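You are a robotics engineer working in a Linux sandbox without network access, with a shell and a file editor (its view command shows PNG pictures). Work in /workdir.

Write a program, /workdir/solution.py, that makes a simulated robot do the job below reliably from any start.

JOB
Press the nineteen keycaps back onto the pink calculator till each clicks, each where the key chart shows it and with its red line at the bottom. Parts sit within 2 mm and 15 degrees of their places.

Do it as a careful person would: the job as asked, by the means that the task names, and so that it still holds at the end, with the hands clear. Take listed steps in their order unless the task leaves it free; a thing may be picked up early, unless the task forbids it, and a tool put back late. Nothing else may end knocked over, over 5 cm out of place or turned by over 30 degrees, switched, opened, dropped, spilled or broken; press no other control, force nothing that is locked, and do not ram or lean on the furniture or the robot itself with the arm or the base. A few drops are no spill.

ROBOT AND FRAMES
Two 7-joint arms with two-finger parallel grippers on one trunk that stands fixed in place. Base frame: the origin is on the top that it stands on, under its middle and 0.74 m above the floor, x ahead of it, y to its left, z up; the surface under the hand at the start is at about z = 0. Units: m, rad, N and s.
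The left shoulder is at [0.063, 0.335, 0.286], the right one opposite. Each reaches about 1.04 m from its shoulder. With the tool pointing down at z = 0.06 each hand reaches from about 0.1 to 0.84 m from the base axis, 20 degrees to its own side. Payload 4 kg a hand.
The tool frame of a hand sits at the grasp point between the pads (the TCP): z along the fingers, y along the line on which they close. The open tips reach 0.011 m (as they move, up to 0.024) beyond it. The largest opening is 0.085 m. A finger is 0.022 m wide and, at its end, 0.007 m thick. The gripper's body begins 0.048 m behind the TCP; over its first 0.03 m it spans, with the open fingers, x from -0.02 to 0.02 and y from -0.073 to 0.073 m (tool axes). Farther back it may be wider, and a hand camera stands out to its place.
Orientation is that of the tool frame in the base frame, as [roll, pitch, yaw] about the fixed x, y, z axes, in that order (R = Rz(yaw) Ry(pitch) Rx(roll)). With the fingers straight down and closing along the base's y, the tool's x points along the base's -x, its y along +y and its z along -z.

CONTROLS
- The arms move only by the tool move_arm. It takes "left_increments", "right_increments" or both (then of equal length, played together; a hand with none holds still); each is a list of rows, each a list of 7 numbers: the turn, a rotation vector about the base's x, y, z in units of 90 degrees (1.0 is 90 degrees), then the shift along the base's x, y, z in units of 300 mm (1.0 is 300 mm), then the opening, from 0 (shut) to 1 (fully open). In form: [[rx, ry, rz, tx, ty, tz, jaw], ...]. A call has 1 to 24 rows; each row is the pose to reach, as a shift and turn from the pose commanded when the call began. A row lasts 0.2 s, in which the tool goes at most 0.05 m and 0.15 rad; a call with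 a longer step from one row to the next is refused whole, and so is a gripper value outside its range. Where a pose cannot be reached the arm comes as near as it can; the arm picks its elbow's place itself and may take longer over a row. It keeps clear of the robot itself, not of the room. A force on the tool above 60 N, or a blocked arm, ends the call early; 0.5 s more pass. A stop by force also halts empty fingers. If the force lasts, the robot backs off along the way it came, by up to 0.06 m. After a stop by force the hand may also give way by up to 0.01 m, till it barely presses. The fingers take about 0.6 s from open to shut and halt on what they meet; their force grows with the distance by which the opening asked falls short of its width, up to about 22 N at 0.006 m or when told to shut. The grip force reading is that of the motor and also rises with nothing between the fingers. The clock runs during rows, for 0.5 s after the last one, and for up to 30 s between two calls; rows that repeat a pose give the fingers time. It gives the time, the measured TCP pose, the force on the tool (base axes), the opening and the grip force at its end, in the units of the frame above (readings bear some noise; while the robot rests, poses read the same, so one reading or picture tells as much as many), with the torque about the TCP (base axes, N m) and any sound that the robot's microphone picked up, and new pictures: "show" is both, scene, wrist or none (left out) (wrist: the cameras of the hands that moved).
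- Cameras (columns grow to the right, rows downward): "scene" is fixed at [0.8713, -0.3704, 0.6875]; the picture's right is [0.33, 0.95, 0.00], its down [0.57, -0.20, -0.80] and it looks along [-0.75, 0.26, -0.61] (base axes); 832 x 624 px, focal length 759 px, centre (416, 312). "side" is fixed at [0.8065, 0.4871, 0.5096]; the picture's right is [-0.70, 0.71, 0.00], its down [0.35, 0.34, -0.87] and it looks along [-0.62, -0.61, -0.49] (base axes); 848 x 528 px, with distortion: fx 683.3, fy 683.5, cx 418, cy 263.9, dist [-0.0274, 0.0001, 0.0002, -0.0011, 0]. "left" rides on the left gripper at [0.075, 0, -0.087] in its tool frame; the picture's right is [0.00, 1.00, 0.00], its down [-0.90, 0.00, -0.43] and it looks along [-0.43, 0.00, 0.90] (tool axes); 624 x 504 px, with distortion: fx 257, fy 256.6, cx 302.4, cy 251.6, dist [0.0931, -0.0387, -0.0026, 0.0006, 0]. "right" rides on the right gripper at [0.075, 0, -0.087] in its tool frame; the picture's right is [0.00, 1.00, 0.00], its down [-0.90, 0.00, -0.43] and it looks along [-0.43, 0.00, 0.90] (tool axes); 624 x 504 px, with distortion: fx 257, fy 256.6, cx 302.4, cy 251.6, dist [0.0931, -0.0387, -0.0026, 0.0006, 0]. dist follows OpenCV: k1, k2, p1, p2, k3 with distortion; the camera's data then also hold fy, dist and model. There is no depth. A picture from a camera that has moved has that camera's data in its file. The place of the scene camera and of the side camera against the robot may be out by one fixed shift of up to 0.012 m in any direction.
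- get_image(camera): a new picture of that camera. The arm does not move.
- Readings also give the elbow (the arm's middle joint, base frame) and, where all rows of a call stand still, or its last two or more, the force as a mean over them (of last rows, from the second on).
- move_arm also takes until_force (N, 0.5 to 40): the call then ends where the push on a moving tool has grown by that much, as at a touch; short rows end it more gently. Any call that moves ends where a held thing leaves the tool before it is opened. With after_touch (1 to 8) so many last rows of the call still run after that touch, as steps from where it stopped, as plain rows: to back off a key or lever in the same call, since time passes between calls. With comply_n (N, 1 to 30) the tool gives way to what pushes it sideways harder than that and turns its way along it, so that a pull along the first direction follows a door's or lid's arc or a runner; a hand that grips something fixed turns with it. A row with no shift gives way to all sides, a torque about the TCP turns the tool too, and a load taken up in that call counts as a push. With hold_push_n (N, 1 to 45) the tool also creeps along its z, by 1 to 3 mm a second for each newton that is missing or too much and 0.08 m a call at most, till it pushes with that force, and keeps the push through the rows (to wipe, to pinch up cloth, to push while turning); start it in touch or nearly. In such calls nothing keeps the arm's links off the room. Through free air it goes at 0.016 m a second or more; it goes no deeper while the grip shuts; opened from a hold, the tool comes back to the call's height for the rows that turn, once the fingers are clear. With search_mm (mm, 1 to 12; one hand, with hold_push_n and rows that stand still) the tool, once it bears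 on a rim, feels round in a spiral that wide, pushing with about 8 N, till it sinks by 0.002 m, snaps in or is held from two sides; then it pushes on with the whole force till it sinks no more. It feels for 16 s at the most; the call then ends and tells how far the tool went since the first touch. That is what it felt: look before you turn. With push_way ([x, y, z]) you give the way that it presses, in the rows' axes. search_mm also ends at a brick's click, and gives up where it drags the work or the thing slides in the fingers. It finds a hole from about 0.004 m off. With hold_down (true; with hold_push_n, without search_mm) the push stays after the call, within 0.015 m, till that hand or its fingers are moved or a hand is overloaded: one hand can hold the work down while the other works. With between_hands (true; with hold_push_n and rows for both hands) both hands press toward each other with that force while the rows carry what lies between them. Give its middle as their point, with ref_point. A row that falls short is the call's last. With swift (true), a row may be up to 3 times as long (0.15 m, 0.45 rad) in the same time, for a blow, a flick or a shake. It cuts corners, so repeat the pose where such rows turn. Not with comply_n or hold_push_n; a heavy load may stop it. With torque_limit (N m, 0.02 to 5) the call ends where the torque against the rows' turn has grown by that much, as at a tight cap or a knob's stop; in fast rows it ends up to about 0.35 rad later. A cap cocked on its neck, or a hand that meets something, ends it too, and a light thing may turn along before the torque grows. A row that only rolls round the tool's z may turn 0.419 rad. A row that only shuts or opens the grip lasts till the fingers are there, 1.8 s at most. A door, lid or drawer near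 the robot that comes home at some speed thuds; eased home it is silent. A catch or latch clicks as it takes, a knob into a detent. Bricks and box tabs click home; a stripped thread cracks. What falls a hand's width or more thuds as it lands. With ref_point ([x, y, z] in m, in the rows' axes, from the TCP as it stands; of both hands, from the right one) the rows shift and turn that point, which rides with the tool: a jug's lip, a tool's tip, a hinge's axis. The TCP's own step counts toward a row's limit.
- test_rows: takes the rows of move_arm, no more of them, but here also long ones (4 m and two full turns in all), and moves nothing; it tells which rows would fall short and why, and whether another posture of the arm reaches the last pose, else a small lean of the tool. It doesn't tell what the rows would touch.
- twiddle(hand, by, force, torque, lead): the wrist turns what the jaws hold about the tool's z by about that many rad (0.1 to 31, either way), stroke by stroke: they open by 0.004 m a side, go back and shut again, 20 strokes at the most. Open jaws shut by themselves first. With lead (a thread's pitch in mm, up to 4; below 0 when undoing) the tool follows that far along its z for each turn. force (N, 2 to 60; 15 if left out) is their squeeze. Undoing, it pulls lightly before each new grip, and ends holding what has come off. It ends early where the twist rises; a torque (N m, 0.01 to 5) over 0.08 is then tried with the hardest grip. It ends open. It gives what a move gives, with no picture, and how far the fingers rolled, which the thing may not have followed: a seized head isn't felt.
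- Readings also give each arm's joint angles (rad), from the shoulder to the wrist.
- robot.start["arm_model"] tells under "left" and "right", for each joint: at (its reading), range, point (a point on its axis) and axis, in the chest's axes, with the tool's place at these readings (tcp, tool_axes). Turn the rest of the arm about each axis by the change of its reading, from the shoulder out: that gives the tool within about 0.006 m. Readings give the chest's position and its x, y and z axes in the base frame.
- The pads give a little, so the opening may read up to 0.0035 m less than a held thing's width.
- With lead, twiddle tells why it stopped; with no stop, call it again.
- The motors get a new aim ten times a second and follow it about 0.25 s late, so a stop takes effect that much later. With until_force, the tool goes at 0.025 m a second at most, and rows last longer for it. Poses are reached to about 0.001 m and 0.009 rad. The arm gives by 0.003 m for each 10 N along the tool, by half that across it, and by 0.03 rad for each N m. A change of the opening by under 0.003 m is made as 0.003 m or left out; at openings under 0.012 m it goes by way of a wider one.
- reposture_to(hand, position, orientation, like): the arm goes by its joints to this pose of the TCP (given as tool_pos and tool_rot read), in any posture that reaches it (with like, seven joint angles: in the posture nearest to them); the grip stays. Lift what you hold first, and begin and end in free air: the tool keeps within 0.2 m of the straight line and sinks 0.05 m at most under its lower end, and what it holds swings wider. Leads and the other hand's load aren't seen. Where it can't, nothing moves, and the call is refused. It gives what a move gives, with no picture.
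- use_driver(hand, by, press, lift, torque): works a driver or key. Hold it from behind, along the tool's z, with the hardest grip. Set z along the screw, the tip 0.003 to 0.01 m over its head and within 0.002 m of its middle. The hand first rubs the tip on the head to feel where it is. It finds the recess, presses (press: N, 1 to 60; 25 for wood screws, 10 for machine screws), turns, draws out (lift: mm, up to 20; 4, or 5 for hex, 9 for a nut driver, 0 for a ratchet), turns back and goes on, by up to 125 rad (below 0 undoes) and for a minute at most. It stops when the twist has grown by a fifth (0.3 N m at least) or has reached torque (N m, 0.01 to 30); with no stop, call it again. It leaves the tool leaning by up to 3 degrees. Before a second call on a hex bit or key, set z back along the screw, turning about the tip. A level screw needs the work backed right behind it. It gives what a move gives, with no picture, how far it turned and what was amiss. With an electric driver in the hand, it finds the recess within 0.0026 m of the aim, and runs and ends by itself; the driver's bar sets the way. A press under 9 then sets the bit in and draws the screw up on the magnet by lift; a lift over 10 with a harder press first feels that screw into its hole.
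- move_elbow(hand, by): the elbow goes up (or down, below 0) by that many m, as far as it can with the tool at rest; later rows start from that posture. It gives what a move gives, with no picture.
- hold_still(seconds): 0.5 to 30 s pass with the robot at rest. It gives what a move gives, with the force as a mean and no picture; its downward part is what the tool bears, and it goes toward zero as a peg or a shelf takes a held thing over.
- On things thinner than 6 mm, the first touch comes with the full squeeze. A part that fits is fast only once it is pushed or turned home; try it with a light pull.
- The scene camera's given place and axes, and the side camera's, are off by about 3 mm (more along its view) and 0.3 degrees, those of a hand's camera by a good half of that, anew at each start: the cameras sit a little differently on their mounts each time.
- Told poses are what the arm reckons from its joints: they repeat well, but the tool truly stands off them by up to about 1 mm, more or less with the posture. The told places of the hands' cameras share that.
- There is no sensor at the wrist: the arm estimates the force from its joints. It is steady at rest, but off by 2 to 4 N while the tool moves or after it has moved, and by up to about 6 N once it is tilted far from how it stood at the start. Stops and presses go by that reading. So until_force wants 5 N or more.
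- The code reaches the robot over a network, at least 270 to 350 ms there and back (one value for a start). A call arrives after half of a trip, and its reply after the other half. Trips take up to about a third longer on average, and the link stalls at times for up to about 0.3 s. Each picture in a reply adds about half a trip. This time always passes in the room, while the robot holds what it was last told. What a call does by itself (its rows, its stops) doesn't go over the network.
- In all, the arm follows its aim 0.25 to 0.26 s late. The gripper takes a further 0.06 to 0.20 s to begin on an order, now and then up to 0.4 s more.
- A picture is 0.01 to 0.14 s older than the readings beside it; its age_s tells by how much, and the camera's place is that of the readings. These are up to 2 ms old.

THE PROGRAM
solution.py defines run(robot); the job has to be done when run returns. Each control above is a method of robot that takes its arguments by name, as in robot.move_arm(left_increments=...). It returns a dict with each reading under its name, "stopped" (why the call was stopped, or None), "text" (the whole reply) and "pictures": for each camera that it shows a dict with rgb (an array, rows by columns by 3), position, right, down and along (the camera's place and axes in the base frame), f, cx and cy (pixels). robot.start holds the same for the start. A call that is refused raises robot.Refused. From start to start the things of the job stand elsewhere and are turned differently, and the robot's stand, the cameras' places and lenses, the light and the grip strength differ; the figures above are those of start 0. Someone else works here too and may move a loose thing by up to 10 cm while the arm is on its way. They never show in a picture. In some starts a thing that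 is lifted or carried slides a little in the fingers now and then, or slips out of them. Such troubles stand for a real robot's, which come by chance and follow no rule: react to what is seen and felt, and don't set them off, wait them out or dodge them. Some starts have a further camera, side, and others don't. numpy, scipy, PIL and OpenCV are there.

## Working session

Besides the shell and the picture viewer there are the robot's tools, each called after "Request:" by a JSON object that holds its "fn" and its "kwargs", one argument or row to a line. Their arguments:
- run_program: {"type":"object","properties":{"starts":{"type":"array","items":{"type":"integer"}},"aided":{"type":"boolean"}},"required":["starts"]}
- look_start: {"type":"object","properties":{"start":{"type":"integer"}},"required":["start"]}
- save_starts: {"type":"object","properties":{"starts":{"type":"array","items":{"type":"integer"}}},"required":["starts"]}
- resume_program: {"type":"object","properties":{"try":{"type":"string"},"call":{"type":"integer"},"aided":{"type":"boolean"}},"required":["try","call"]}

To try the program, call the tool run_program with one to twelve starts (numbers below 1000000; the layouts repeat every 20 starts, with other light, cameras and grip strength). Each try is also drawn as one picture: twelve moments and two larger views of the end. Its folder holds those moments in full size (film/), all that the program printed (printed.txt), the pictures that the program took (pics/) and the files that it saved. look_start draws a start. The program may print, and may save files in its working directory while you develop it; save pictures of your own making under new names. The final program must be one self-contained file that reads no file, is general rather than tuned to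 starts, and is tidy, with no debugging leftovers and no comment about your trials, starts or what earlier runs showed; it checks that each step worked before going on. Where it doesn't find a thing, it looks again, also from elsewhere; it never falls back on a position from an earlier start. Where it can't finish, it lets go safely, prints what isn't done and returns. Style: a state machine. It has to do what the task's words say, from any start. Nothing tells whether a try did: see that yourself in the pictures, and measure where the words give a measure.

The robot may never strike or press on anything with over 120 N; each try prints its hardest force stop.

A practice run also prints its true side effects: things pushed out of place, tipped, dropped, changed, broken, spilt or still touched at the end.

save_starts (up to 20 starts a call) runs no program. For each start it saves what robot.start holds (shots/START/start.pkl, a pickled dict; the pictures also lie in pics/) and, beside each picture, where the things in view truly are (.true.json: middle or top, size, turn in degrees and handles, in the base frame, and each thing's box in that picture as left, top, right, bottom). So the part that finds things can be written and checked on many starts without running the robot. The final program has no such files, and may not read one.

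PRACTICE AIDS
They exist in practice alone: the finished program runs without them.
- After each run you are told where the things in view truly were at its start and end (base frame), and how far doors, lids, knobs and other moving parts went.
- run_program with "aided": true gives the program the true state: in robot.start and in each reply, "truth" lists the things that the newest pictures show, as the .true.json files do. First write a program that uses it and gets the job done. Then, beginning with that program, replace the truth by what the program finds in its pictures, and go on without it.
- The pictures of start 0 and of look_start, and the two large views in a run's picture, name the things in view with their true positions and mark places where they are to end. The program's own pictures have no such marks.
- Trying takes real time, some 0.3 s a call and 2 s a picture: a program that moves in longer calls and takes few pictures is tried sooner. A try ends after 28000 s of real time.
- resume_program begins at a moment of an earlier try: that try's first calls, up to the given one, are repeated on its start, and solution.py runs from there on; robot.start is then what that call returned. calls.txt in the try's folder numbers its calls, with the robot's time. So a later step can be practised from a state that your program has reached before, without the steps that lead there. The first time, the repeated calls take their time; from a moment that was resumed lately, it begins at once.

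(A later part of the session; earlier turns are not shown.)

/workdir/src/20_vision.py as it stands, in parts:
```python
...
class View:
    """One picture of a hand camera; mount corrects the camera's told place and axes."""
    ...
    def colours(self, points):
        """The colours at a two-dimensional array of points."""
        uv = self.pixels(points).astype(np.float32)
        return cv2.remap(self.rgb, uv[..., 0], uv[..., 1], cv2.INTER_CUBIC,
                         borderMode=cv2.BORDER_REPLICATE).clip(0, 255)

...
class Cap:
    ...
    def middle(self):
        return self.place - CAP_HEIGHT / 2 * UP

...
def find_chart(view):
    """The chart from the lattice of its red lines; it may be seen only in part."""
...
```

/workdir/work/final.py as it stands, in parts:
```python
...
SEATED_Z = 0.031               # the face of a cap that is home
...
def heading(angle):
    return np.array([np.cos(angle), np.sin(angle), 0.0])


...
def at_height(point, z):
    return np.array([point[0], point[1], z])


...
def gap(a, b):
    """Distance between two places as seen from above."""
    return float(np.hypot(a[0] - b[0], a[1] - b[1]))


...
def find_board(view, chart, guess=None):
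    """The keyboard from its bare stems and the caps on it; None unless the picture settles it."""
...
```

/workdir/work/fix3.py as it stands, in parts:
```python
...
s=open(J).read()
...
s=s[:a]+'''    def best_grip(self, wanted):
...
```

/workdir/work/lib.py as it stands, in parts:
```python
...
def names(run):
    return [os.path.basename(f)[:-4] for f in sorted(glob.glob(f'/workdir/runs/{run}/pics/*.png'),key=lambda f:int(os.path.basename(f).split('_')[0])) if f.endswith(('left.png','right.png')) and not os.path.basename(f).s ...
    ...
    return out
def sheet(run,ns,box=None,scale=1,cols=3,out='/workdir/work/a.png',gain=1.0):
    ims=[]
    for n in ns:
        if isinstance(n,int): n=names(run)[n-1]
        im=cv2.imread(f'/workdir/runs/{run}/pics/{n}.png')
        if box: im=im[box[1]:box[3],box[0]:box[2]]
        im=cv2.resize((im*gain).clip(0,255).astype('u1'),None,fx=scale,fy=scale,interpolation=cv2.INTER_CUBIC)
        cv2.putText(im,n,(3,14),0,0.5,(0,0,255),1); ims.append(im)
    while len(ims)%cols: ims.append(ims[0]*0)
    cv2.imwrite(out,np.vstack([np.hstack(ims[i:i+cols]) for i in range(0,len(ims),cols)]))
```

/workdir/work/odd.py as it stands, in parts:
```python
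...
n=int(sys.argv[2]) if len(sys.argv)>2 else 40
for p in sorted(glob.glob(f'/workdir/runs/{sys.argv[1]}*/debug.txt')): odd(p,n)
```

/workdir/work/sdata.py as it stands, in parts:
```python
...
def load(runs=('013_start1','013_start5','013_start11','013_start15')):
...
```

```bash
cd /workdir/work; ls ../runs/037_start116 ../runs/037_start116/film; cat > t64.py <<'EOF'
from lib import *
import json,sys,glob
# top-down picture of the keyboard from the last picture that each try took
ims=[]
for d in sorted(glob.glob(f'/workdir/runs/{sys.argv[1]}*')):
    run=d.split('/')[-1]; N=names(run)
    def view(n):
        j=json.load(open(f'{d}/pics/{n}.json')); j['rgb']=cv2.imread(f'{d}/pics/{n}.png')[...,::-1]; return View(j)
    chart=next(c for c in (find_chart(view(n)) for n in N[9:20]) if c and c.whole)
    v=view(N[-1]); s=find_board(v,chart)
    a,b=np.mgrid[0.075:-0.065:-0.0005,0.08:-0.08:-0.0005]
    P=at_height(s.board.middle,SEATED_Z)+a[...,None]*heading(s.board.yaw)+b[...,None]*heading(s.board.yaw+np.pi/2)
    im=v.colours(P)[...,::-1]; im=(im*230/np.percentile(im,97)).clip(0,255).astype('u1').copy()
    cv2.putText(im,run[4:],(3,14),0,0.5,(255,0,0),1); ims.append(im)
while len(ims)%4: ims.append(ims[0]*0)
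cv2.imwrite('/workdir/work/a.png',np.vstack([np.hstack(ims[i:i+4]) for i in range(0,len(ims),4)]))
EOF
python3 t64.py 037
```

```text
../runs/037_start116:
calls.txt
film
film.png
pics
printed.txt
solution.py

../runs/037_start116/film:
00_0s.png
01_30s.png
02_69s.png
03_92s.png
04_133s.png
05_167s.png
06_233s.png
07_291s.png
08_405s.png
09_501s.png
10_658s.png
11_702s.png
```

View /workdir/work/a.png

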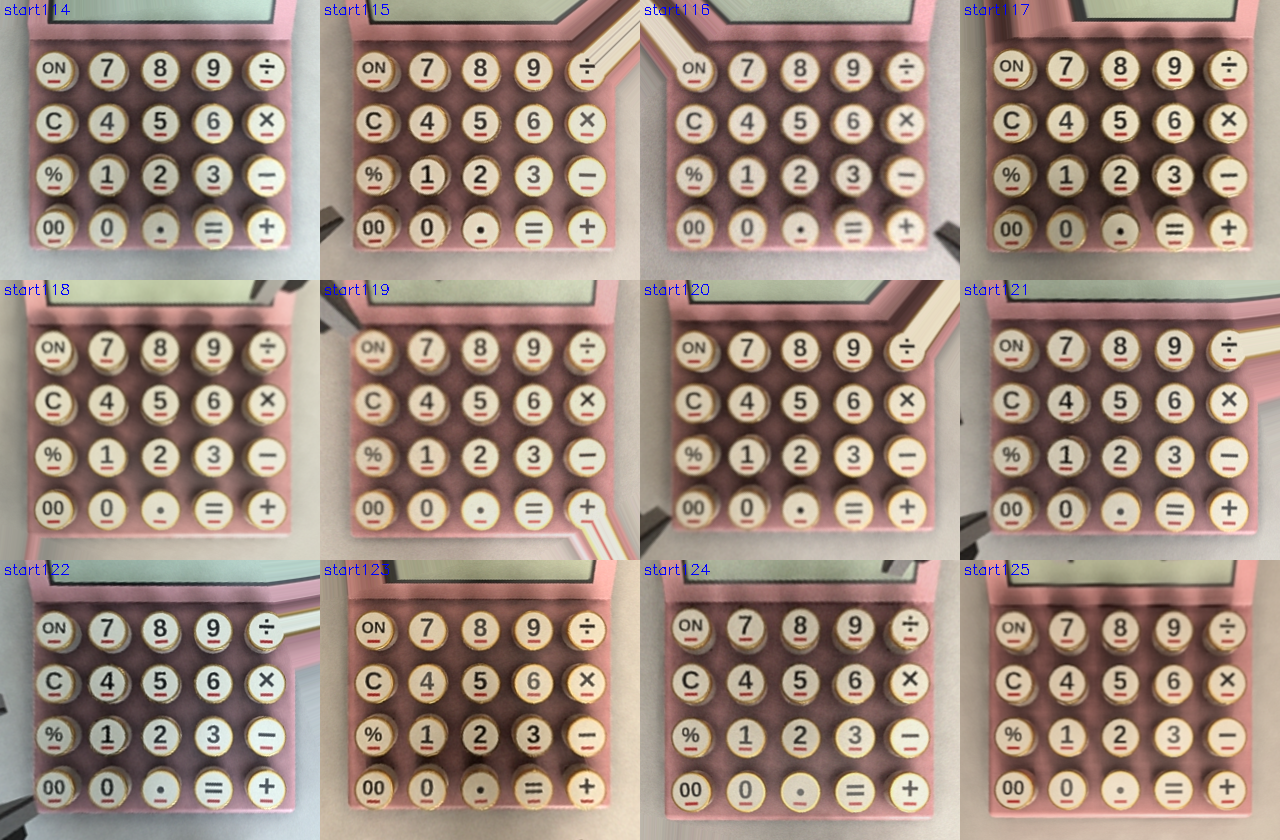

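View /workdir/runs/037_start116/film.png

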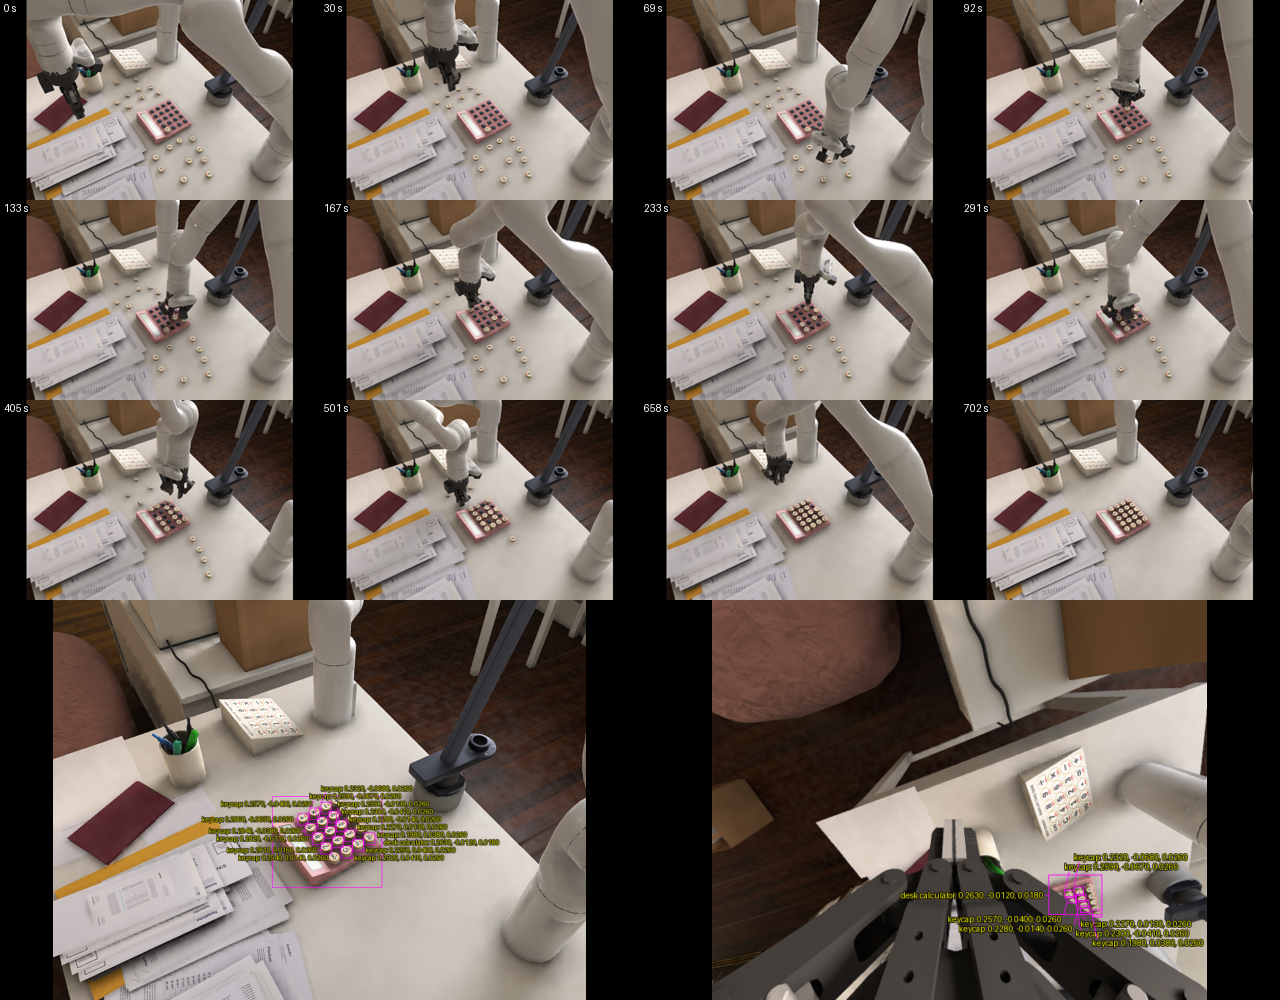

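```bash
cd /workdir; head -c 600 runs/037_start116/calls.txt; echo; for d in runs/037*; do echo -n "$(basename $d | cut -c10-):snap=$(grep -c snap $d/calls.txt),thud=$(grep -c thud $d/calls.txt) "; done; echo; cmp solution.py runs/037_start116/solution.py && echo same
```

```text
1 1.1 s move_arm
2 3.7 s reposture_to
3 4.8 s move_arm
4 8.6 s reposture_to
5 9.0 s test_rows
6 11.2 s move_arm
7 11.7 s test_rows
8 13.0 s move_arm
9 13.5 s test_rows
10 14.9 s move_arm
11 16.8 s test_rows
12 19.5 s move_arm
13 19.9 s test_rows
14 24.1 s move_arm
15 24.7 s test_rows
16 25.9 s move_arm
17 26.4 s test_rows
18 27.9 s move_arm
19 29.6 s test_rows
20 32.5 s move_arm
21 33.0 s test_rows
22 34.2 s move_arm
23 34.8 s test_rows
24 36.2 s move_arm
25 38.8 s test_rows
26 43.8 s move_arm
27 45.2 s move_arm
28 46.1 s test_rows
29 49.0 s move_arm
30 52.4 s test_rows
31 53.6 s move_arm
32 5
114:snap=0,thud=0 115:snap=0,thud=0 116:snap=0,thud=0 117:snap=0,thud=0 118:snap=0,thud=0 119:snap=0,thud=0 120:snap=0,thud=0 121:snap=0,thud=0 122:snap=0,thud=0 123:snap=0,thud=0 124:snap=0,thud=0 125:snap=0,thud=0 
same
```

Request:
{"fn": "run_program", "kwargs": {
  "starts": [126,127,128,129,130,131,132,133,134,135,136,137]
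}}

```text
start 126: the program ran to its end; ended at 729 s after 436 calls; force stops 0; side effects: none; picture: runs/038_start126/film.png
truly, at the start (base frame, m): desk calculator middle [0.28, -0.02, 0.018], turned -90.0 degrees; keycap middle [0.226, -0.151, 0.006], turned -87.0 degrees; keycap middle [0.295, 0.088, 0.006], turned 137.0 degrees; keycap middle [0.239, 0.142, 0.006], turned -91.0 degrees; keycap middle [0.331, -0.145, 0.006], turned 91.0 degrees; keycap middle [0.212, 0.215, 0.006], turned 151.0 degrees; keycap middle [0.208, 0.094, 0.006], turned -109.0 degrees; keycap middle [0.29, 0.305, 0.006], turned -92.0 degrees; keycap middle [0.224, -0.194, 0.006], turned -70.0 degrees; keycap middle [0.368, 0.125, 0.006], turned -83.0 degrees; keycap middle [0.349, 0.197, 0.006], turned -126.0 degrees; keycap middle [0.278, 0.133, 0.006], turned -106.0 degrees; keycap middle [0.212, -0.263, 0.006], turned 36.0 degrees; keycap middle [0.296, 0.236, 0.006], turned -77.0 degrees; keycap middle [0.379, -0.243, 0.006], turned 165.0 degrees; keycap middle [0.289, -0.139, 0.006], turned -114.0 degrees
truly, at the end (base frame, m): desk calculator middle [0.28, -0.021, 0.018], turned -90.0 degrees; keycap middle [0.299, 0.007, 0.026], turned -89.0 degrees; keycap middle [0.299, -0.02, 0.026], turned -91.0 degrees; keycap middle [0.299, -0.047, 0.026], turned -91.0 degrees; keycap middle [0.299, -0.074, 0.026], turned -89.0 degrees; keycap middle [0.272, 0.033, 0.026], turned -90.0 degrees; keycap middle [0.272, 0.006, 0.026], turned -89.0 degrees; keycap middle [0.272, -0.021, 0.026], turned -88.0 degrees; keycap middle [0.272, -0.048, 0.026], turned -90.0 degrees; keycap middle [0.272, -0.075, 0.026], turned -89.0 degrees; keycap middle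 [0.245, 0.033, 0.026], turned -90.0 degrees; keycap middle [0.245, 0.006, 0.026], turned -87.0 degrees; keycap middle [0.245, -0.021, 0.026], turned -90.0 degrees; keycap middle [0.245, -0.048, 0.026], turned -92.0 degrees; keycap middle [0.245, -0.075, 0.026], turned -92.0 degrees; keycap middle [0.218, 0.033, 0.026], turned -91.0 degrees
A cap has slipped out of the fingers and is looked for.
All caps have clicked home and match the chart.

start 127: the program ran to its end; ended at 612 s after 381 calls; force stops 0; side effects: none; picture: runs/038_start127/film.png
truly, at the start (base frame, m): desk calculator middle [0.211, 0.017, 0.018], turned -90.0 degrees; keycap middle [0.188, -0.099, 0.006], turned -83.0 degrees; keycap middle [0.235, 0.135, 0.006], turned -134.0 degrees; keycap middle [0.269, 0.258, 0.006], turned -54.0 degrees; keycap middle [0.301, -0.108, 0.006], turned -107.0 degrees; keycap middle [0.165, 0.221, 0.006], turned -36.0 degrees; keycap middle [0.158, 0.134, 0.006], turned -113.0 degrees; keycap middle [0.258, 0.356, 0.006], turned 127.0 degrees; keycap middle [0.186, -0.176, 0.006], turned -56.0 degrees; keycap middle [0.286, 0.144, 0.006], turned -3.0 degrees; keycap middle [0.289, 0.188, 0.006], turned 102.0 degrees; keycap middle [0.251, 0.214, 0.006], turned -91.0 degrees; keycap middle [0.168, -0.218, 0.006], turned -150.0 degrees; keycap middle [0.194, 0.262, 0.006], turned -96.0 degrees; keycap middle [0.319, -0.218, 0.006], turned -94.0 degrees; keycap middle [0.239, -0.102, 0.006], turned -105.0 degrees
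truly, at the end (base frame, m): desk calculator middle [0.211, 0.017, 0.018], turned -90.0 degrees; keycap middle [0.23, 0.044, 0.026], turned -90.0 degrees; keycap middle [0.23, 0.017, 0.026], turned -91.0 degrees; keycap middle [0.23, -0.01, 0.026], turned -91.0 degrees; keycap middle [0.23, -0.037, 0.026], turned -92.0 degrees; keycap middle [0.203, 0.071, 0.026], turned -89.0 degrees; keycap middle [0.203, 0.044, 0.026], turned -91.0 degrees; keycap middle [0.203, 0.017, 0.026], turned -91.0 degrees; keycap middle [0.203, -0.01, 0.026], turned -90.0 degrees; keycap middle [0.203, -0.037, 0.026], turned -89.0 degrees; keycap middle [0.176, 0.071, 0.026], turned -91.0 degrees; keycap middle [0.176, 0.044, 0.026], turned -89.0 degrees; keycap middle [0.176, 0.017, 0.026], turned -89.0 degrees; keycap middle [0.176, -0.01, 0.026], turned -92.0 degrees; keycap middle [0.176, -0.037, 0.026], turned -90.0 degrees; keycap middle [0.149, 0.071, 0.026], turned -92.0 degrees
All caps have clicked home and match the chart.

start 128: the program ran to its end; ended at 783 s after 469 calls; force stops 0; side effects: none; picture: runs/038_start128/film.png
truly, at the start (base frame, m): desk calculator middle [0.231, -0.02, 0.018], turned -91.0 degrees; keycap middle [0.173, -0.151, 0.006], turned -74.0 degrees; keycap middle [0.222, 0.092, 0.006], turned -117.0 degrees; keycap middle [0.155, 0.143, 0.006], turned -97.0 degrees; keycap middle [0.275, -0.168, 0.006], turned 168.0 degrees; keycap middle [0.207, 0.196, 0.006], turned -101.0 degrees; keycap middle [0.159, 0.091, 0.006], turned 160.0 degrees; keycap middle [0.179, 0.287, 0.006], turned -6.0 degrees; keycap middle [0.182, -0.196, 0.006], turned -55.0 degrees; keycap middle [0.262, 0.094, 0.006], turned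 100.0 degrees; keycap middle [0.274, 0.155, 0.006], turned -83.0 degrees; keycap middle [0.214, 0.146, 0.006], turned -72.0 degrees; keycap middle [0.173, -0.281, 0.006], turned -104.0 degrees; keycap middle [0.238, 0.29, 0.006], turned 177.0 degrees; keycap middle [0.272, -0.241, 0.006], turned -123.0 degrees; keycap middle [0.222, -0.131, 0.006], turned -160.0 degrees
truly, at the end (base frame, m): desk calculator middle [0.139, -0.022, 0.018], turned -89.0 degrees; keycap middle [0.158, 0.005, 0.026], turned -89.0 degrees; keycap middle [0.158, -0.022, 0.026], turned -88.0 degrees; keycap middle [0.159, -0.049, 0.026], turned -90.0 degrees; keycap middle [0.159, -0.076, 0.026], turned -89.0 degrees; keycap middle [0.131, 0.032, 0.026], turned -90.0 degrees; keycap middle [0.131, 0.005, 0.026], turned -89.0 degrees; keycap middle [0.131, -0.022, 0.026], turned -89.0 degrees; keycap middle [0.132, -0.049, 0.026], turned -90.0 degrees; keycap middle [0.132, -0.076, 0.026], turned -89.0 degrees; keycap middle [0.104, 0.032, 0.026], turned -91.0 degrees; keycap middle [0.104, 0.005, 0.026], turned -90.0 degrees; keycap middle [0.104, -0.022, 0.026], turned -91.0 degrees; keycap middle [0.105, -0.049, 0.026], turned -89.0 degrees; keycap middle [0.105, -0.076, 0.026], turned -91.0 degrees; keycap middle [0.077, 0.031, 0.026], turned -89.0 degrees
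All caps have clicked home and match the chart.

start 129: the program ran to its end; ended at 577 s after 356 calls; force stops 0; side effects: none; picture: runs/038_start129/film.png
truly, at the start (base frame, m): desk calculator middle [0.222, 0.02, 0.018], turned -87.0 degrees; keycap middle [0.162, -0.087, 0.006], turned -93.0 degrees; keycap middle [0.242, 0.164, 0.006], turned -100.0 degrees; keycap middle [0.183, 0.202, 0.006], turned -85.0 degrees; keycap middle [0.288, -0.123, 0.006], turned -98.0 degrees; keycap middle [0.28, 0.217, 0.006], turned 16.0 degrees; keycap middle [0.198, 0.161, 0.006], turned -103.0 degrees; keycap middle [0.182, 0.325, 0.006], turned -117.0 degrees; keycap middle [0.155, -0.138, 0.006], turned -32.0 degrees; keycap middle [0.286, 0.127, 0.006], turned 64.0 degrees; keycap middle [0.325, 0.205, 0.006], turned -30.0 degrees; keycap middle [0.226, 0.209, 0.006], turned -90.0 degrees; keycap middle [0.179, -0.212, 0.006], turned -53.0 degrees; keycap middle [0.214, 0.261, 0.006], turned -72.0 degrees; keycap middle [0.318, -0.164, 0.006], turned -107.0 degrees; keycap middle [0.242, -0.099, 0.006], turned -107.0 degrees
truly, at the end (base frame, m): desk calculator middle [0.222, 0.019, 0.018], turned -87.0 degrees; keycap middle [0.239, 0.047, 0.026], turned -87.0 degrees; keycap middle [0.241, 0.02, 0.026], turned -88.0 degrees; keycap middle [0.242, -0.007, 0.026], turned -89.0 degrees; keycap middle [0.243, -0.034, 0.026], turned -86.0 degrees; keycap middle [0.211, 0.073, 0.026], turned -85.0 degrees; keycap middle [0.212, 0.046, 0.026], turned -89.0 degrees; keycap middle [0.214, 0.019, 0.026], turned -88.0 degrees; keycap middle [0.215, -0.008, 0.026], turned -88.0 degrees; keycap middle [0.216, -0.035, 0.026],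 turned -88.0 degrees; keycap middle [0.184, 0.072, 0.026], turned -87.0 degrees; keycap middle [0.185, 0.045, 0.026], turned -85.0 degrees; keycap middle [0.187, 0.018, 0.026], turned -88.0 degrees; keycap middle [0.188, -0.009, 0.026], turned -87.0 degrees; keycap middle [0.189, -0.036, 0.026], turned -89.0 degrees; keycap middle [0.157, 0.07, 0.026], turned -87.0 degrees
All caps have clicked home and match the chart.

start 130: the program ran to its end; ended at 641 s after 389 calls; force stops 0; side effects: none; picture: runs/038_start130/film.png
truly, at the start (base frame, m): desk calculator middle [0.22, 0.032, 0.018], turned -90.0 degrees; keycap middle [0.287, -0.145, 0.006], turned -62.0 degrees; keycap middle [0.235, 0.149, 0.006], turned -130.0 degrees; keycap middle [0.191, 0.214, 0.006], turned -80.0 degrees; keycap middle [0.273, -0.096, 0.006], turned -93.0 degrees; keycap middle [0.157, 0.264, 0.006], turned -119.0 degrees; keycap middle [0.155, 0.155, 0.006], turned -106.0 degrees; keycap middle [0.232, 0.319, 0.006], turned 115.0 degrees; keycap middle [0.179, -0.136, 0.006], turned -61.0 degrees; keycap middle [0.29, 0.158, 0.006], turned -54.0 degrees; keycap middle [0.28, 0.209, 0.006], turned -85.0 degrees; keycap middle [0.23, 0.197, 0.006], turned -88.0 degrees; keycap middle [0.21, -0.198, 0.006], turned -70.0 degrees; keycap middle [0.318, 0.248, 0.006], turned 176.0 degrees; keycap middle [0.323, -0.215, 0.006], turned -90.0 degrees; keycap middle [0.224, -0.102, 0.006], turned -95.0 degrees
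truly, at the end (base frame, m): desk calculator middle [0.219, 0.033, 0.018], turned -90.0 degrees; keycap middle [0.238, 0.059, 0.026], turned -89.0 degrees; keycap middle [0.238, 0.032, 0.026], turned -89.0 degrees; keycap middle [0.238, 0.005, 0.026], turned -89.0 degrees; keycap middle [0.238, -0.022, 0.026], turned -90.0 degrees; keycap middle [0.211, 0.087, 0.026], turned -92.0 degrees; keycap middle [0.211, 0.06, 0.026], turned -90.0 degrees; keycap middle [0.211, 0.033, 0.026], turned -90.0 degrees; keycap middle [0.211, 0.006, 0.026], turned -94.0 degrees; keycap middle [0.211, -0.021, 0.026], turned -91.0 degrees; keycap middle [0.184, 0.087, 0.026], turned -92.0 degrees; keycap middle [0.184, 0.06, 0.026], turned -92.0 degrees; keycap middle [0.184, 0.033, 0.026], turned -90.0 degrees; keycap middle [0.184, 0.006, 0.026], turned -89.0 degrees; keycap middle [0.184, -0.021, 0.026], turned -91.0 degrees; keycap middle [0.157, 0.087, 0.026], turned -90.0 degrees
All caps have clicked home and match the chart.

start 131: the program ran to its end; ended at 603 s after 370 calls; force stops 0; side effects: none; picture: runs/038_start131/film.png
truly, at the start (base frame, m): desk calculator middle [0.23, 0.03, 0.018], turned -90.0 degrees; keycap middle [0.167, -0.089, 0.006], turned -94.0 degrees; keycap middle [0.237, 0.142, 0.006], turned -28.0 degrees; keycap middle [0.18, 0.202, 0.006], turned -93.0 degrees; keycap middle [0.289, -0.083, 0.006], turned 165.0 degrees; keycap middle [0.167, 0.275, 0.006], turned -124.0 degrees; keycap middle [0.161, 0.149, 0.006], turned -95.0 degrees; keycap middle [0.224, 0.367, 0.006], turned 153.0 degrees; keycap middle [0.158, -0.169, 0.006], turned -67.0 degrees; keycap middle [0.296, 0.134, 0.006], turned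 161.0 degrees; keycap middle [0.32, 0.219, 0.006], turned -106.0 degrees; keycap middle [0.247, 0.2, 0.006], turned -71.0 degrees; keycap middle [0.191, -0.221, 0.006], turned 179.0 degrees; keycap middle [0.241, 0.274, 0.006], turned -100.0 degrees; keycap middle [0.298, -0.187, 0.006], turned 134.0 degrees; keycap middle [0.206, -0.082, 0.006], turned -84.0 degrees
truly, at the end (base frame, m): desk calculator middle [0.229, 0.03, 0.018], turned -90.0 degrees; keycap middle [0.248, 0.057, 0.026], turned -89.0 degrees; keycap middle [0.248, 0.03, 0.026], turned -89.0 degrees; keycap middle [0.248, 0.003, 0.026], turned -89.0 degrees; keycap middle [0.249, -0.024, 0.026], turned -94.0 degrees; keycap middle [0.221, 0.083, 0.026], turned -90.0 degrees; keycap middle [0.221, 0.056, 0.026], turned -90.0 degrees; keycap middle [0.221, 0.029, 0.026], turned -89.0 degrees; keycap middle [0.221, 0.002, 0.026], turned -91.0 degrees; keycap middle [0.222, -0.025, 0.026], turned -89.0 degrees; keycap middle [0.194, 0.083, 0.026], turned -90.0 degrees; keycap middle [0.194, 0.056, 0.026], turned -89.0 degrees; keycap middle [0.194, 0.029, 0.026], turned -89.0 degrees; keycap middle [0.194, 0.002, 0.026], turned -86.0 degrees; keycap middle [0.195, -0.025, 0.026], turned -90.0 degrees; keycap middle [0.167, 0.083, 0.026], turned -88.0 degrees
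All caps have clicked home and match the chart.

start 132: the program ran to its end; ended at 638 s after 372 calls; force stops 0; side effects: none; picture: runs/038_start132/film.png
truly, at the start (base frame, m): desk calculator middle [0.282, -0.031, 0.018], turned -92.0 degrees; keycap middle [0.226, -0.159, 0.006], turned 27.0 degrees; keycap middle [0.338, 0.144, 0.006], turned -123.0 degrees; keycap middle [0.208, 0.149, 0.006], turned -80.0 degrees; keycap middle [0.344, -0.147, 0.006], turned -94.0 degrees; keycap middle [0.271, 0.111, 0.006], turned 73.0 degrees; keycap middle [0.219, 0.088, 0.006], turned -100.0 degrees; keycap middle [0.316, 0.279, 0.006], turned -33.0 degrees; keycap middle [0.231, -0.215, 0.006], turned 89.0 degrees; keycap middle [0.328, 0.087, 0.006], turned -108.0 degrees; keycap middle [0.388, 0.123, 0.006], turned -132.0 degrees; keycap middle [0.224, 0.19, 0.006], turned -70.0 degrees; keycap middle [0.33, -0.198, 0.006], turned -22.0 degrees; keycap middle [0.281, 0.158, 0.006], turned -70.0 degrees; keycap middle [0.352, -0.284, 0.006], turned 62.0 degrees; keycap middle [0.306, -0.152, 0.006], turned -105.0 degrees
truly, at the end (base frame, m): desk calculator middle [0.282, -0.031, 0.018], turned -92.0 degrees; keycap middle [0.302, -0.005, 0.026], turned -93.0 degrees; keycap middle [0.301, -0.032, 0.026], turned -93.0 degrees; keycap middle [0.3, -0.059, 0.026], turned -93.0 degrees; keycap middle [0.299, -0.086, 0.026], turned -91.0 degrees; keycap middle [0.276, 0.023, 0.026], turned -91.0 degrees; keycap middle [0.275, -0.004, 0.026], turned -93.0 degrees; keycap middle [0.274, -0.031, 0.026], turned -91.0 degrees; keycap middle [0.273, -0.058, 0.026], turned -89.0 degrees; keycap middle [0.272, -0.085, 0.026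], turned -91.0 degrees; keycap middle [0.249, 0.024, 0.026], turned -93.0 degrees; keycap middle [0.248, -0.003, 0.026], turned -92.0 degrees; keycap middle [0.247, -0.03, 0.026], turned -93.0 degrees; keycap middle [0.246, -0.057, 0.026], turned -91.0 degrees; keycap middle [0.245, -0.084, 0.026], turned -92.0 degrees; keycap middle [0.222, 0.025, 0.026], turned -92.0 degrees
All caps have clicked home and match the chart.

start 133: the program ran to its end; ended at 635 s after 380 calls; force stops 0; side effects: none; picture: runs/038_start133/film.png
truly, at the start (base frame, m): desk calculator middle [0.266, 0.038, 0.018], turned -92.0 degrees; keycap middle [0.225, -0.085, 0.006], turned -103.0 degrees; keycap middle [0.274, 0.146, 0.006], turned -123.0 degrees; keycap middle [0.291, 0.232, 0.006], turned 92.0 degrees; keycap middle [0.349, -0.073, 0.006], turned -98.0 degrees; keycap middle [0.223, 0.25, 0.006], turned -95.0 degrees; keycap middle [0.23, 0.148, 0.006], turned -115.0 degrees; keycap middle [0.215, 0.309, 0.006], turned -19.0 degrees; keycap middle [0.229, -0.135, 0.006], turned 21.0 degrees; keycap middle [0.321, 0.155, 0.006], turned -55.0 degrees; keycap middle [0.361, 0.202, 0.006], turned -32.0 degrees; keycap middle [0.25, 0.211, 0.006], turned 79.0 degrees; keycap middle [0.244, -0.183, 0.006], turned -10.0 degrees; keycap middle [0.279, 0.284, 0.006], turned 113.0 degrees; keycap middle [0.36, -0.209, 0.006], turned -12.0 degrees; keycap middle [0.274, -0.085, 0.006], turned -102.0 degrees
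truly, at the end (base frame, m): desk calculator middle [0.266, 0.038, 0.018], turned -92.0 degrees; keycap middle [0.286, 0.064, 0.026], turned -92.0 degrees; keycap middle [0.285, 0.037, 0.026], turned -92.0 degrees; keycap middle [0.284, 0.01, 0.026], turned -90.0 degrees; keycap middle [0.283, -0.017, 0.026], turned -93.0 degrees; keycap middle [0.26, 0.092, 0.026], turned -92.0 degrees; keycap middle [0.259, 0.065, 0.026], turned -91.0 degrees; keycap middle [0.258, 0.038, 0.026], turned -92.0 degrees; keycap middle [0.257, 0.011, 0.026], turned -91.0 degrees; keycap middle [0.256, -0.016, 0.026], turned -91.0 degrees; keycap middle [0.233, 0.093, 0.026], turned -93.0 degrees; keycap middle [0.232, 0.066, 0.026], turned -91.0 degrees; keycap middle [0.231, 0.039, 0.026], turned -92.0 degrees; keycap middle [0.23, 0.012, 0.026], turned -93.0 degrees; keycap middle [0.229, -0.015, 0.026], turned -92.0 degrees; keycap middle [0.206, 0.094, 0.026], turned -91.0 degrees
All caps have clicked home and match the chart.

start 134: the program ran to its end; ended at 617 s after 386 calls; force stops 0; side effects: none; picture: runs/038_start134/film.png
truly, at the start (base frame, m): desk calculator middle [0.225, 0.025, 0.018], turned -97.0 degrees; keycap middle [0.182, -0.098, 0.006], turned -102.0 degrees; keycap middle [0.228, 0.154, 0.006], turned -127.0 degrees; keycap middle [0.179, 0.208, 0.006], turned -70.0 degrees; keycap middle [0.27, -0.094, 0.006], turned -96.0 degrees; keycap middle [0.18, 0.266, 0.006], turned -106.0 degrees; keycap middle [0.179, 0.14, 0.006], turned -124.0 degrees; keycap middle [0.301, 0.342, 0.006], turned -34.0 degrees; keycap middle [0.176, -0.145, 0.006], turned -126.0 degrees; keycap middle [0.272, 0.164, 0.006], turned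 -59.0 degrees; keycap middle [0.325, 0.216, 0.006], turned -67.0 degrees; keycap middle [0.22, 0.204, 0.006], turned -72.0 degrees; keycap middle [0.158, -0.23, 0.006], turned -137.0 degrees; keycap middle [0.236, 0.273, 0.006], turned 128.0 degrees; keycap middle [0.269, -0.233, 0.006], turned -176.0 degrees; keycap middle [0.225, -0.092, 0.006], turned -107.0 degrees
truly, at the end (base frame, m): desk calculator middle [0.226, 0.028, 0.018], turned -99.0 degrees; keycap middle [0.249, 0.051, 0.026], turned -96.0 degrees; keycap middle [0.245, 0.025, 0.026], turned -99.0 degrees; keycap middle [0.241, -0.002, 0.026], turned -100.0 degrees; keycap middle [0.237, -0.029, 0.026], turned -99.0 degrees; keycap middle [0.227, 0.082, 0.026], turned -99.0 degrees; keycap middle [0.223, 0.056, 0.026], turned -101.0 degrees; keycap middle [0.219, 0.029, 0.026], turned -98.0 degrees; keycap middle [0.214, 0.002, 0.026], turned -98.0 degrees; keycap middle [0.21, -0.024, 0.026], turned -98.0 degrees; keycap middle [0.2, 0.086, 0.026], turned -99.0 degrees; keycap middle [0.196, 0.06, 0.026], turned -100.0 degrees; keycap middle [0.192, 0.033, 0.026], turned -99.0 degrees; keycap middle [0.188, 0.006, 0.026], turned -99.0 degrees; keycap middle [0.184, -0.02, 0.026], turned -99.0 degrees; keycap middle [0.174, 0.091, 0.026], turned -98.0 degrees
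A cap has slipped out of the fingers and is looked for.
All caps have clicked home and match the chart.

start 135: the program ran to its end; ended at 643 s after 381 calls; force stops 0; side effects: none; picture: runs/038_start135/film.png
truly, at the start (base frame, m): desk calculator middle [0.28, -0.02, 0.018], turned -90.0 degrees; keycap middle [0.206, -0.127, 0.006], turned -96.0 degrees; keycap middle [0.278, 0.1, 0.006], turned -122.0 degrees; keycap middle [0.213, 0.153, 0.006], turned -87.0 degrees; keycap middle [0.323, -0.126, 0.006], turned -143.0 degrees; keycap middle [0.232, 0.239, 0.006], turned -142.0 degrees; keycap middle [0.23, 0.092, 0.006], turned -100.0 degrees; keycap middle [0.256, 0.348, 0.006], turned -111.0 degrees; keycap middle [0.206, -0.188, 0.006], turned -30.0 degrees; keycap middle [0.341, 0.105, 0.006], turned -58.0 degrees; keycap middle [0.374, 0.171, 0.006], turned -59.0 degrees; keycap middle [0.289, 0.167, 0.006], turned -94.0 degrees; keycap middle [0.362, -0.291, 0.006], turned -28.0 degrees; keycap middle [0.228, 0.196, 0.006], turned 77.0 degrees; keycap middle [0.358, -0.239, 0.006], turned -71.0 degrees; keycap middle [0.277, -0.139, 0.006], turned -106.0 degrees
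truly, at the end (base frame, m): desk calculator middle [0.279, -0.02, 0.018], turned -90.0 degrees; keycap middle [0.298, 0.007, 0.026], turned -90.0 degrees; keycap middle [0.298, -0.02, 0.026], turned -90.0 degrees; keycap middle [0.297, -0.047, 0.026], turned -90.0 degrees; keycap middle [0.297, -0.074, 0.026], turned -90.0 degrees; keycap middle [0.271, 0.034, 0.026], turned -91.0 degrees; keycap middle [0.271, 0.007, 0.026], turned -90.0 degrees; keycap middle [0.271, -0.02, 0.026], turned -90.0 degrees; keycap middle [0.27, -0.047, 0.026], turned -93.0 degrees; keycap middle [0.27, -0.074, 0.026], turned -92.0 degrees; keycap middle [0.244, 0.034, 0.026], turned -89.0 degrees; keycap middle [0.244, 0.007, 0.026], turned -91.0 degrees; keycap middle [0.244, -0.02, 0.026], turned -89.0 degrees; keycap middle [0.243, -0.047, 0.026], turned -91.0 degrees; keycap middle [0.243, -0.074, 0.026], turned -89.0 degrees; keycap middle [0.217, 0.035, 0.026], turned -91.0 degrees
All caps have clicked home and match the chart.

start 136: the program ran to its end; ended at 588 s after 359 calls; force stops 0; side effects: none; picture: runs/038_start136/film.png
truly, at the start (base frame, m): desk calculator middle [0.263, -0.008, 0.018], turned -87.0 degrees; keycap middle [0.21, -0.143, 0.006], turned -76.0 degrees; keycap middle [0.304, 0.104, 0.006], turned -129.0 degrees; keycap middle [0.217, 0.164, 0.006], turned -90.0 degrees; keycap middle [0.352, -0.138, 0.006], turned 167.0 degrees; keycap middle [0.226, 0.204, 0.006], turned -120.0 degrees; keycap middle [0.213, 0.116, 0.006], turned -115.0 degrees; keycap middle [0.243, 0.254, 0.006], turned 77.0 degrees; keycap middle [0.223, -0.187, 0.006], turned 64.0 degrees; keycap middle [0.367, 0.114, 0.006], turned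 72.0 degrees; keycap middle [0.371, 0.16, 0.006], turned -174.0 degrees; keycap middle [0.26, 0.099, 0.006], turned -70.0 degrees; keycap middle [0.339, -0.286, 0.006], turned -55.0 degrees; keycap middle [0.273, 0.182, 0.006], turned -109.0 degrees; keycap middle [0.384, -0.18, 0.006], turned 126.0 degrees; keycap middle [0.282, -0.155, 0.006], turned -87.0 degrees
truly, at the end (base frame, m): desk calculator middle [0.26, -0.008, 0.018], turned -87.0 degrees; keycap middle [0.277, 0.02, 0.026], turned -88.0 degrees; keycap middle [0.279, -0.006, 0.026], turned -86.0 degrees; keycap middle [0.281, -0.033, 0.026], turned -86.0 degrees; keycap middle [0.282, -0.06, 0.026], turned -86.0 degrees; keycap middle [0.249, 0.046, 0.026], turned -87.0 degrees; keycap middle [0.25, 0.019, 0.026], turned -88.0 degrees; keycap middle [0.252, -0.008, 0.026], turned -87.0 degrees; keycap middle [0.254, -0.035, 0.026], turned -88.0 degrees; keycap middle [0.255, -0.062, 0.026], turned -86.0 degrees; keycap middle [0.222, 0.044, 0.026], turned -86.0 degrees; keycap middle [0.223, 0.017, 0.026], turned -87.0 degrees; keycap middle [0.225, -0.01, 0.026], turned -87.0 degrees; keycap middle [0.227, -0.037, 0.026], turned -88.0 degrees; keycap middle [0.228, -0.064, 0.026], turned -85.0 degrees; keycap middle [0.195, 0.043, 0.026], turned -86.0 degrees
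All caps have clicked home and match the chart.

start 137: the program ran to its end; ended at 639 s after 388 calls; force stops 0; side effects: none; picture: runs/038_start137/film.png
truly, at the start (base frame, m): desk calculator middle [0.223, 0.031, 0.018], turned -89.0 degrees; keycap middle [0.165, -0.093, 0.006], turned -96.0 degrees; keycap middle [0.229, 0.153, 0.006], turned -157.0 degrees; keycap middle [0.184, 0.201, 0.006], turned 175.0 degrees; keycap middle [0.303, -0.086, 0.006], turned -98.0 degrees; keycap middle [0.167, 0.3, 0.006], turned -102.0 degrees; keycap middle [0.168, 0.151, 0.006], turned -80.0 degrees; keycap middle [0.206, 0.417, 0.006], turned 74.0 degrees; keycap middle [0.179, -0.156, 0.006], turned -72.0 degrees; keycap middle [0.281, 0.16, 0.006], turned -68.0 degrees; keycap middle [0.272, 0.219, 0.006], turned 66.0 degrees; keycap middle [0.23, 0.196, 0.006], turned -87.0 degrees; keycap middle [0.171, -0.216, 0.006], turned -111.0 degrees; keycap middle [0.246, 0.266, 0.006], turned 117.0 degrees; keycap middle [0.255, -0.199, 0.006], turned -76.0 degrees; keycap middle [0.227, -0.083, 0.006], turned -69.0 degrees
truly, at the end (base frame, m): desk calculator middle [0.221, 0.034, 0.018], turned -90.0 degrees; keycap middle [0.241, 0.061, 0.026], turned -92.0 degrees; keycap middle [0.24, 0.034, 0.026], turned -90.0 degrees; keycap middle [0.24, 0.007, 0.026], turned -92.0 degrees; keycap middle [0.24, -0.02, 0.026], turned -88.0 degrees; keycap middle [0.214, 0.088, 0.026], turned -91.0 degrees; keycap middle [0.214, 0.061, 0.026], turned -92.0 degrees; keycap middle [0.213, 0.034, 0.026], turned -86.0 degrees; keycap middle [0.213, 0.007, 0.026], turned -90.0 degrees; keycap middle [0.213, -0.02, 0.026], turned -89.0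 degrees; keycap middle [0.187, 0.088, 0.026], turned -91.0 degrees; keycap middle [0.187, 0.061, 0.026], turned -92.0 degrees; keycap middle [0.186, 0.034, 0.026], turned -89.0 degrees; keycap middle [0.186, 0.007, 0.026], turned -91.0 degrees; keycap middle [0.186, -0.02, 0.026], turned -88.0 degrees; keycap middle [0.16, 0.089, 0.026], turned -89.0 degrees
All caps have clicked home and match the chart.
```

```bash
cd /workdir/work; python3 t64.py 038; cp a.png b.png; for d in ../runs/03[46]*; do echo -n "$(grep -cE 'press 0\.[0-9]+ True' $d/debug.txt)/$(grep -cE 'press 0\.[0-9]+ False' $d/debug.txt) "; done; echo; cat > t65.py <<'EOF'
from lib import *
import json
run='038_start128'; d=f'/workdir/runs/{run}'; N=names(run)
def view(n):
    j=json.load(open(f'{d}/pics/{n}.json')); j['rgb']=cv2.imread(f'{d}/pics/{n}.png')[...,::-1]; return View(j)
chart=next(c for c in (find_chart(view(n)) for n in N[9:20]) if c and c.whole)
board=None; log=[]
for n in N[9:]:
    v=view(n); s=find_board(v,chart,board)
    tip=v.position+np.array([0,0.0196,0.133])@v.axes
    if s:
        if board is None or gap(board.middle,s.board.middle)>0.004:
            print(*log[-3:],sep='\n'); print(n,'board',(s.board.middle[:2]*1e3).round(),'tip',(tip*1e3).round())
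        board=s.board
    log.append(f'   {n} tip {(tip*1e3).round()} {(s.board.middle[:2]*1e3).round() if s else None}')
EOF
python3 t65.py
```

```text
19/0 19/0 19/0 19/0 19/0 19/0 19/0 19/0 19/0 19/0 19/0 19/0 19/0 19/0 19/2 19/0 19/0 19/0 19/0 19/0 19/0 19/0 19/0 19/0 
   031_left tip [ 212. -322.  169.] None
033_left board [211. -21.] tip [253.  22. 100.]
   031_left tip [ 212. -322.  169.] None
   033_left tip [253.  22. 100.] [211. -21.]
036_left board [157. -23.] tip [225.  32.  80.]
   033_left tip [253.  22. 100.] [211. -21.]
   036_left tip [225.  32.  80.] [157. -23.]
   038_left tip [264. -36.  80.] None
043_left board [119. -22.] tip [158.  -7.  80.]
   167_left tip [103. -23.  48.] [118. -23.]
   175_left tip [ 272. -243.   48.] None
   179_left tip [ 272. -241.    4.] None
182_left board [115. -25.] tip [113. -77.  48.]
   186_left tip [103. -78.  48.] [115. -25.]
   193_left tip [ 222. -132.   48.] None
   196_left tip [ 222. -132.    4.] None
200_left board [118. -22.] tip [75. 31. 48.]
   222_left tip [ 77. -24.  48.] [118. -24.]
   233_right tip [ 91. -73.  80.] [116. -27.]
   235_right tip [164. -52.  81.] [119. -26.]
238_right board [116. -23.] tip [104.  63.  80.]
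   493_left tip [ 279. -163.   48.] None
   496_left tip [ 279. -170.   48.] [120. -27.]
   499_left tip [ 278. -170.    7.] None
504_left board [118. -21.] tip [77.  3. 48.]
```

View /workdir/work/b.png

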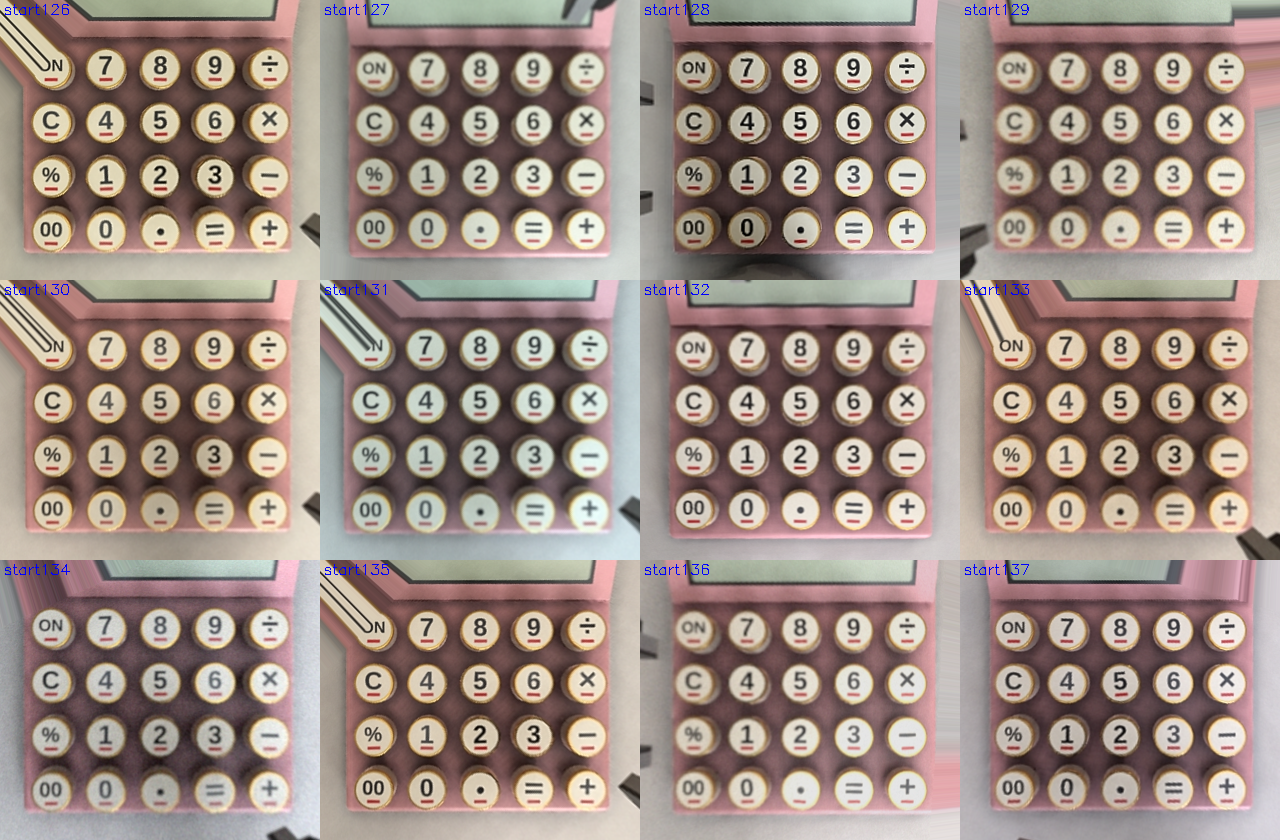

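View /workdir/runs/038_start128/film.png

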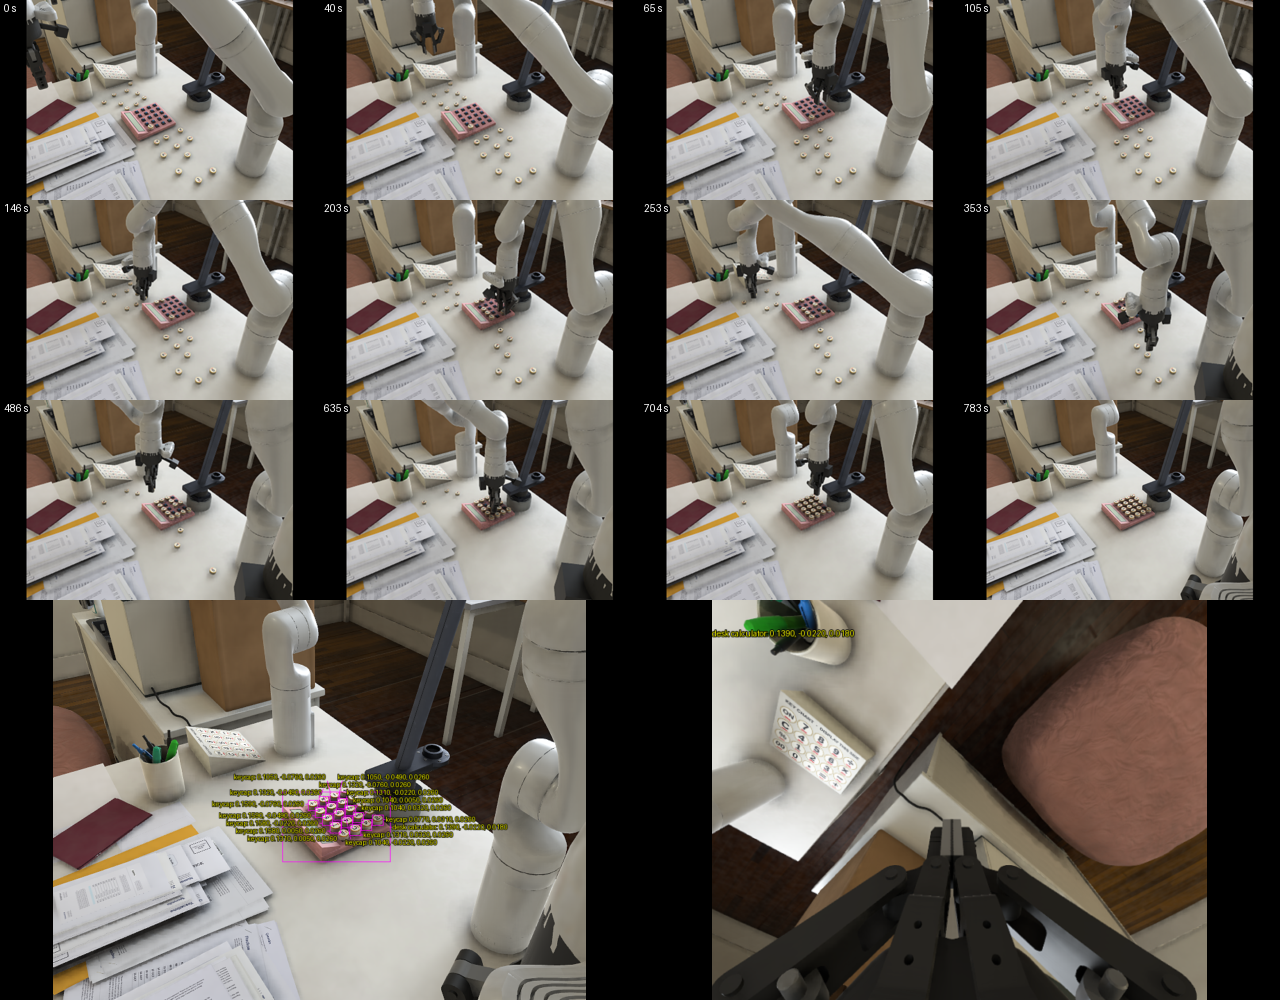

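```bash
cd /workdir; cmp solution.py runs/038_start137/solution.py && cmp solution.py runs/037_start114/solution.py && echo "same file as in the 24 tries"; grep -cE "DEBUG|open\(|pickle|truth" solution.py; grep -E "^(import|from) " solution.py; cat runs/03[78]*/printed.txt | sort | uniq -c; grep -l slipped runs/03[78]*/printed.txt | wc -l
```

```text
same file as in the 24 tries
0
from collections import Counter
from dataclasses import dataclass, replace
from itertools import chain, islice, product
import cv2
import numpy as np
from scipy.optimize import least_squares, linear_sum_assignment
from scipy.spatial import cKDTree
from scipy.spatial.transform import Rotation
      6 A cap has slipped out of the fingers and is looked for.
     24 All caps have clicked home and match the chart.
5
```

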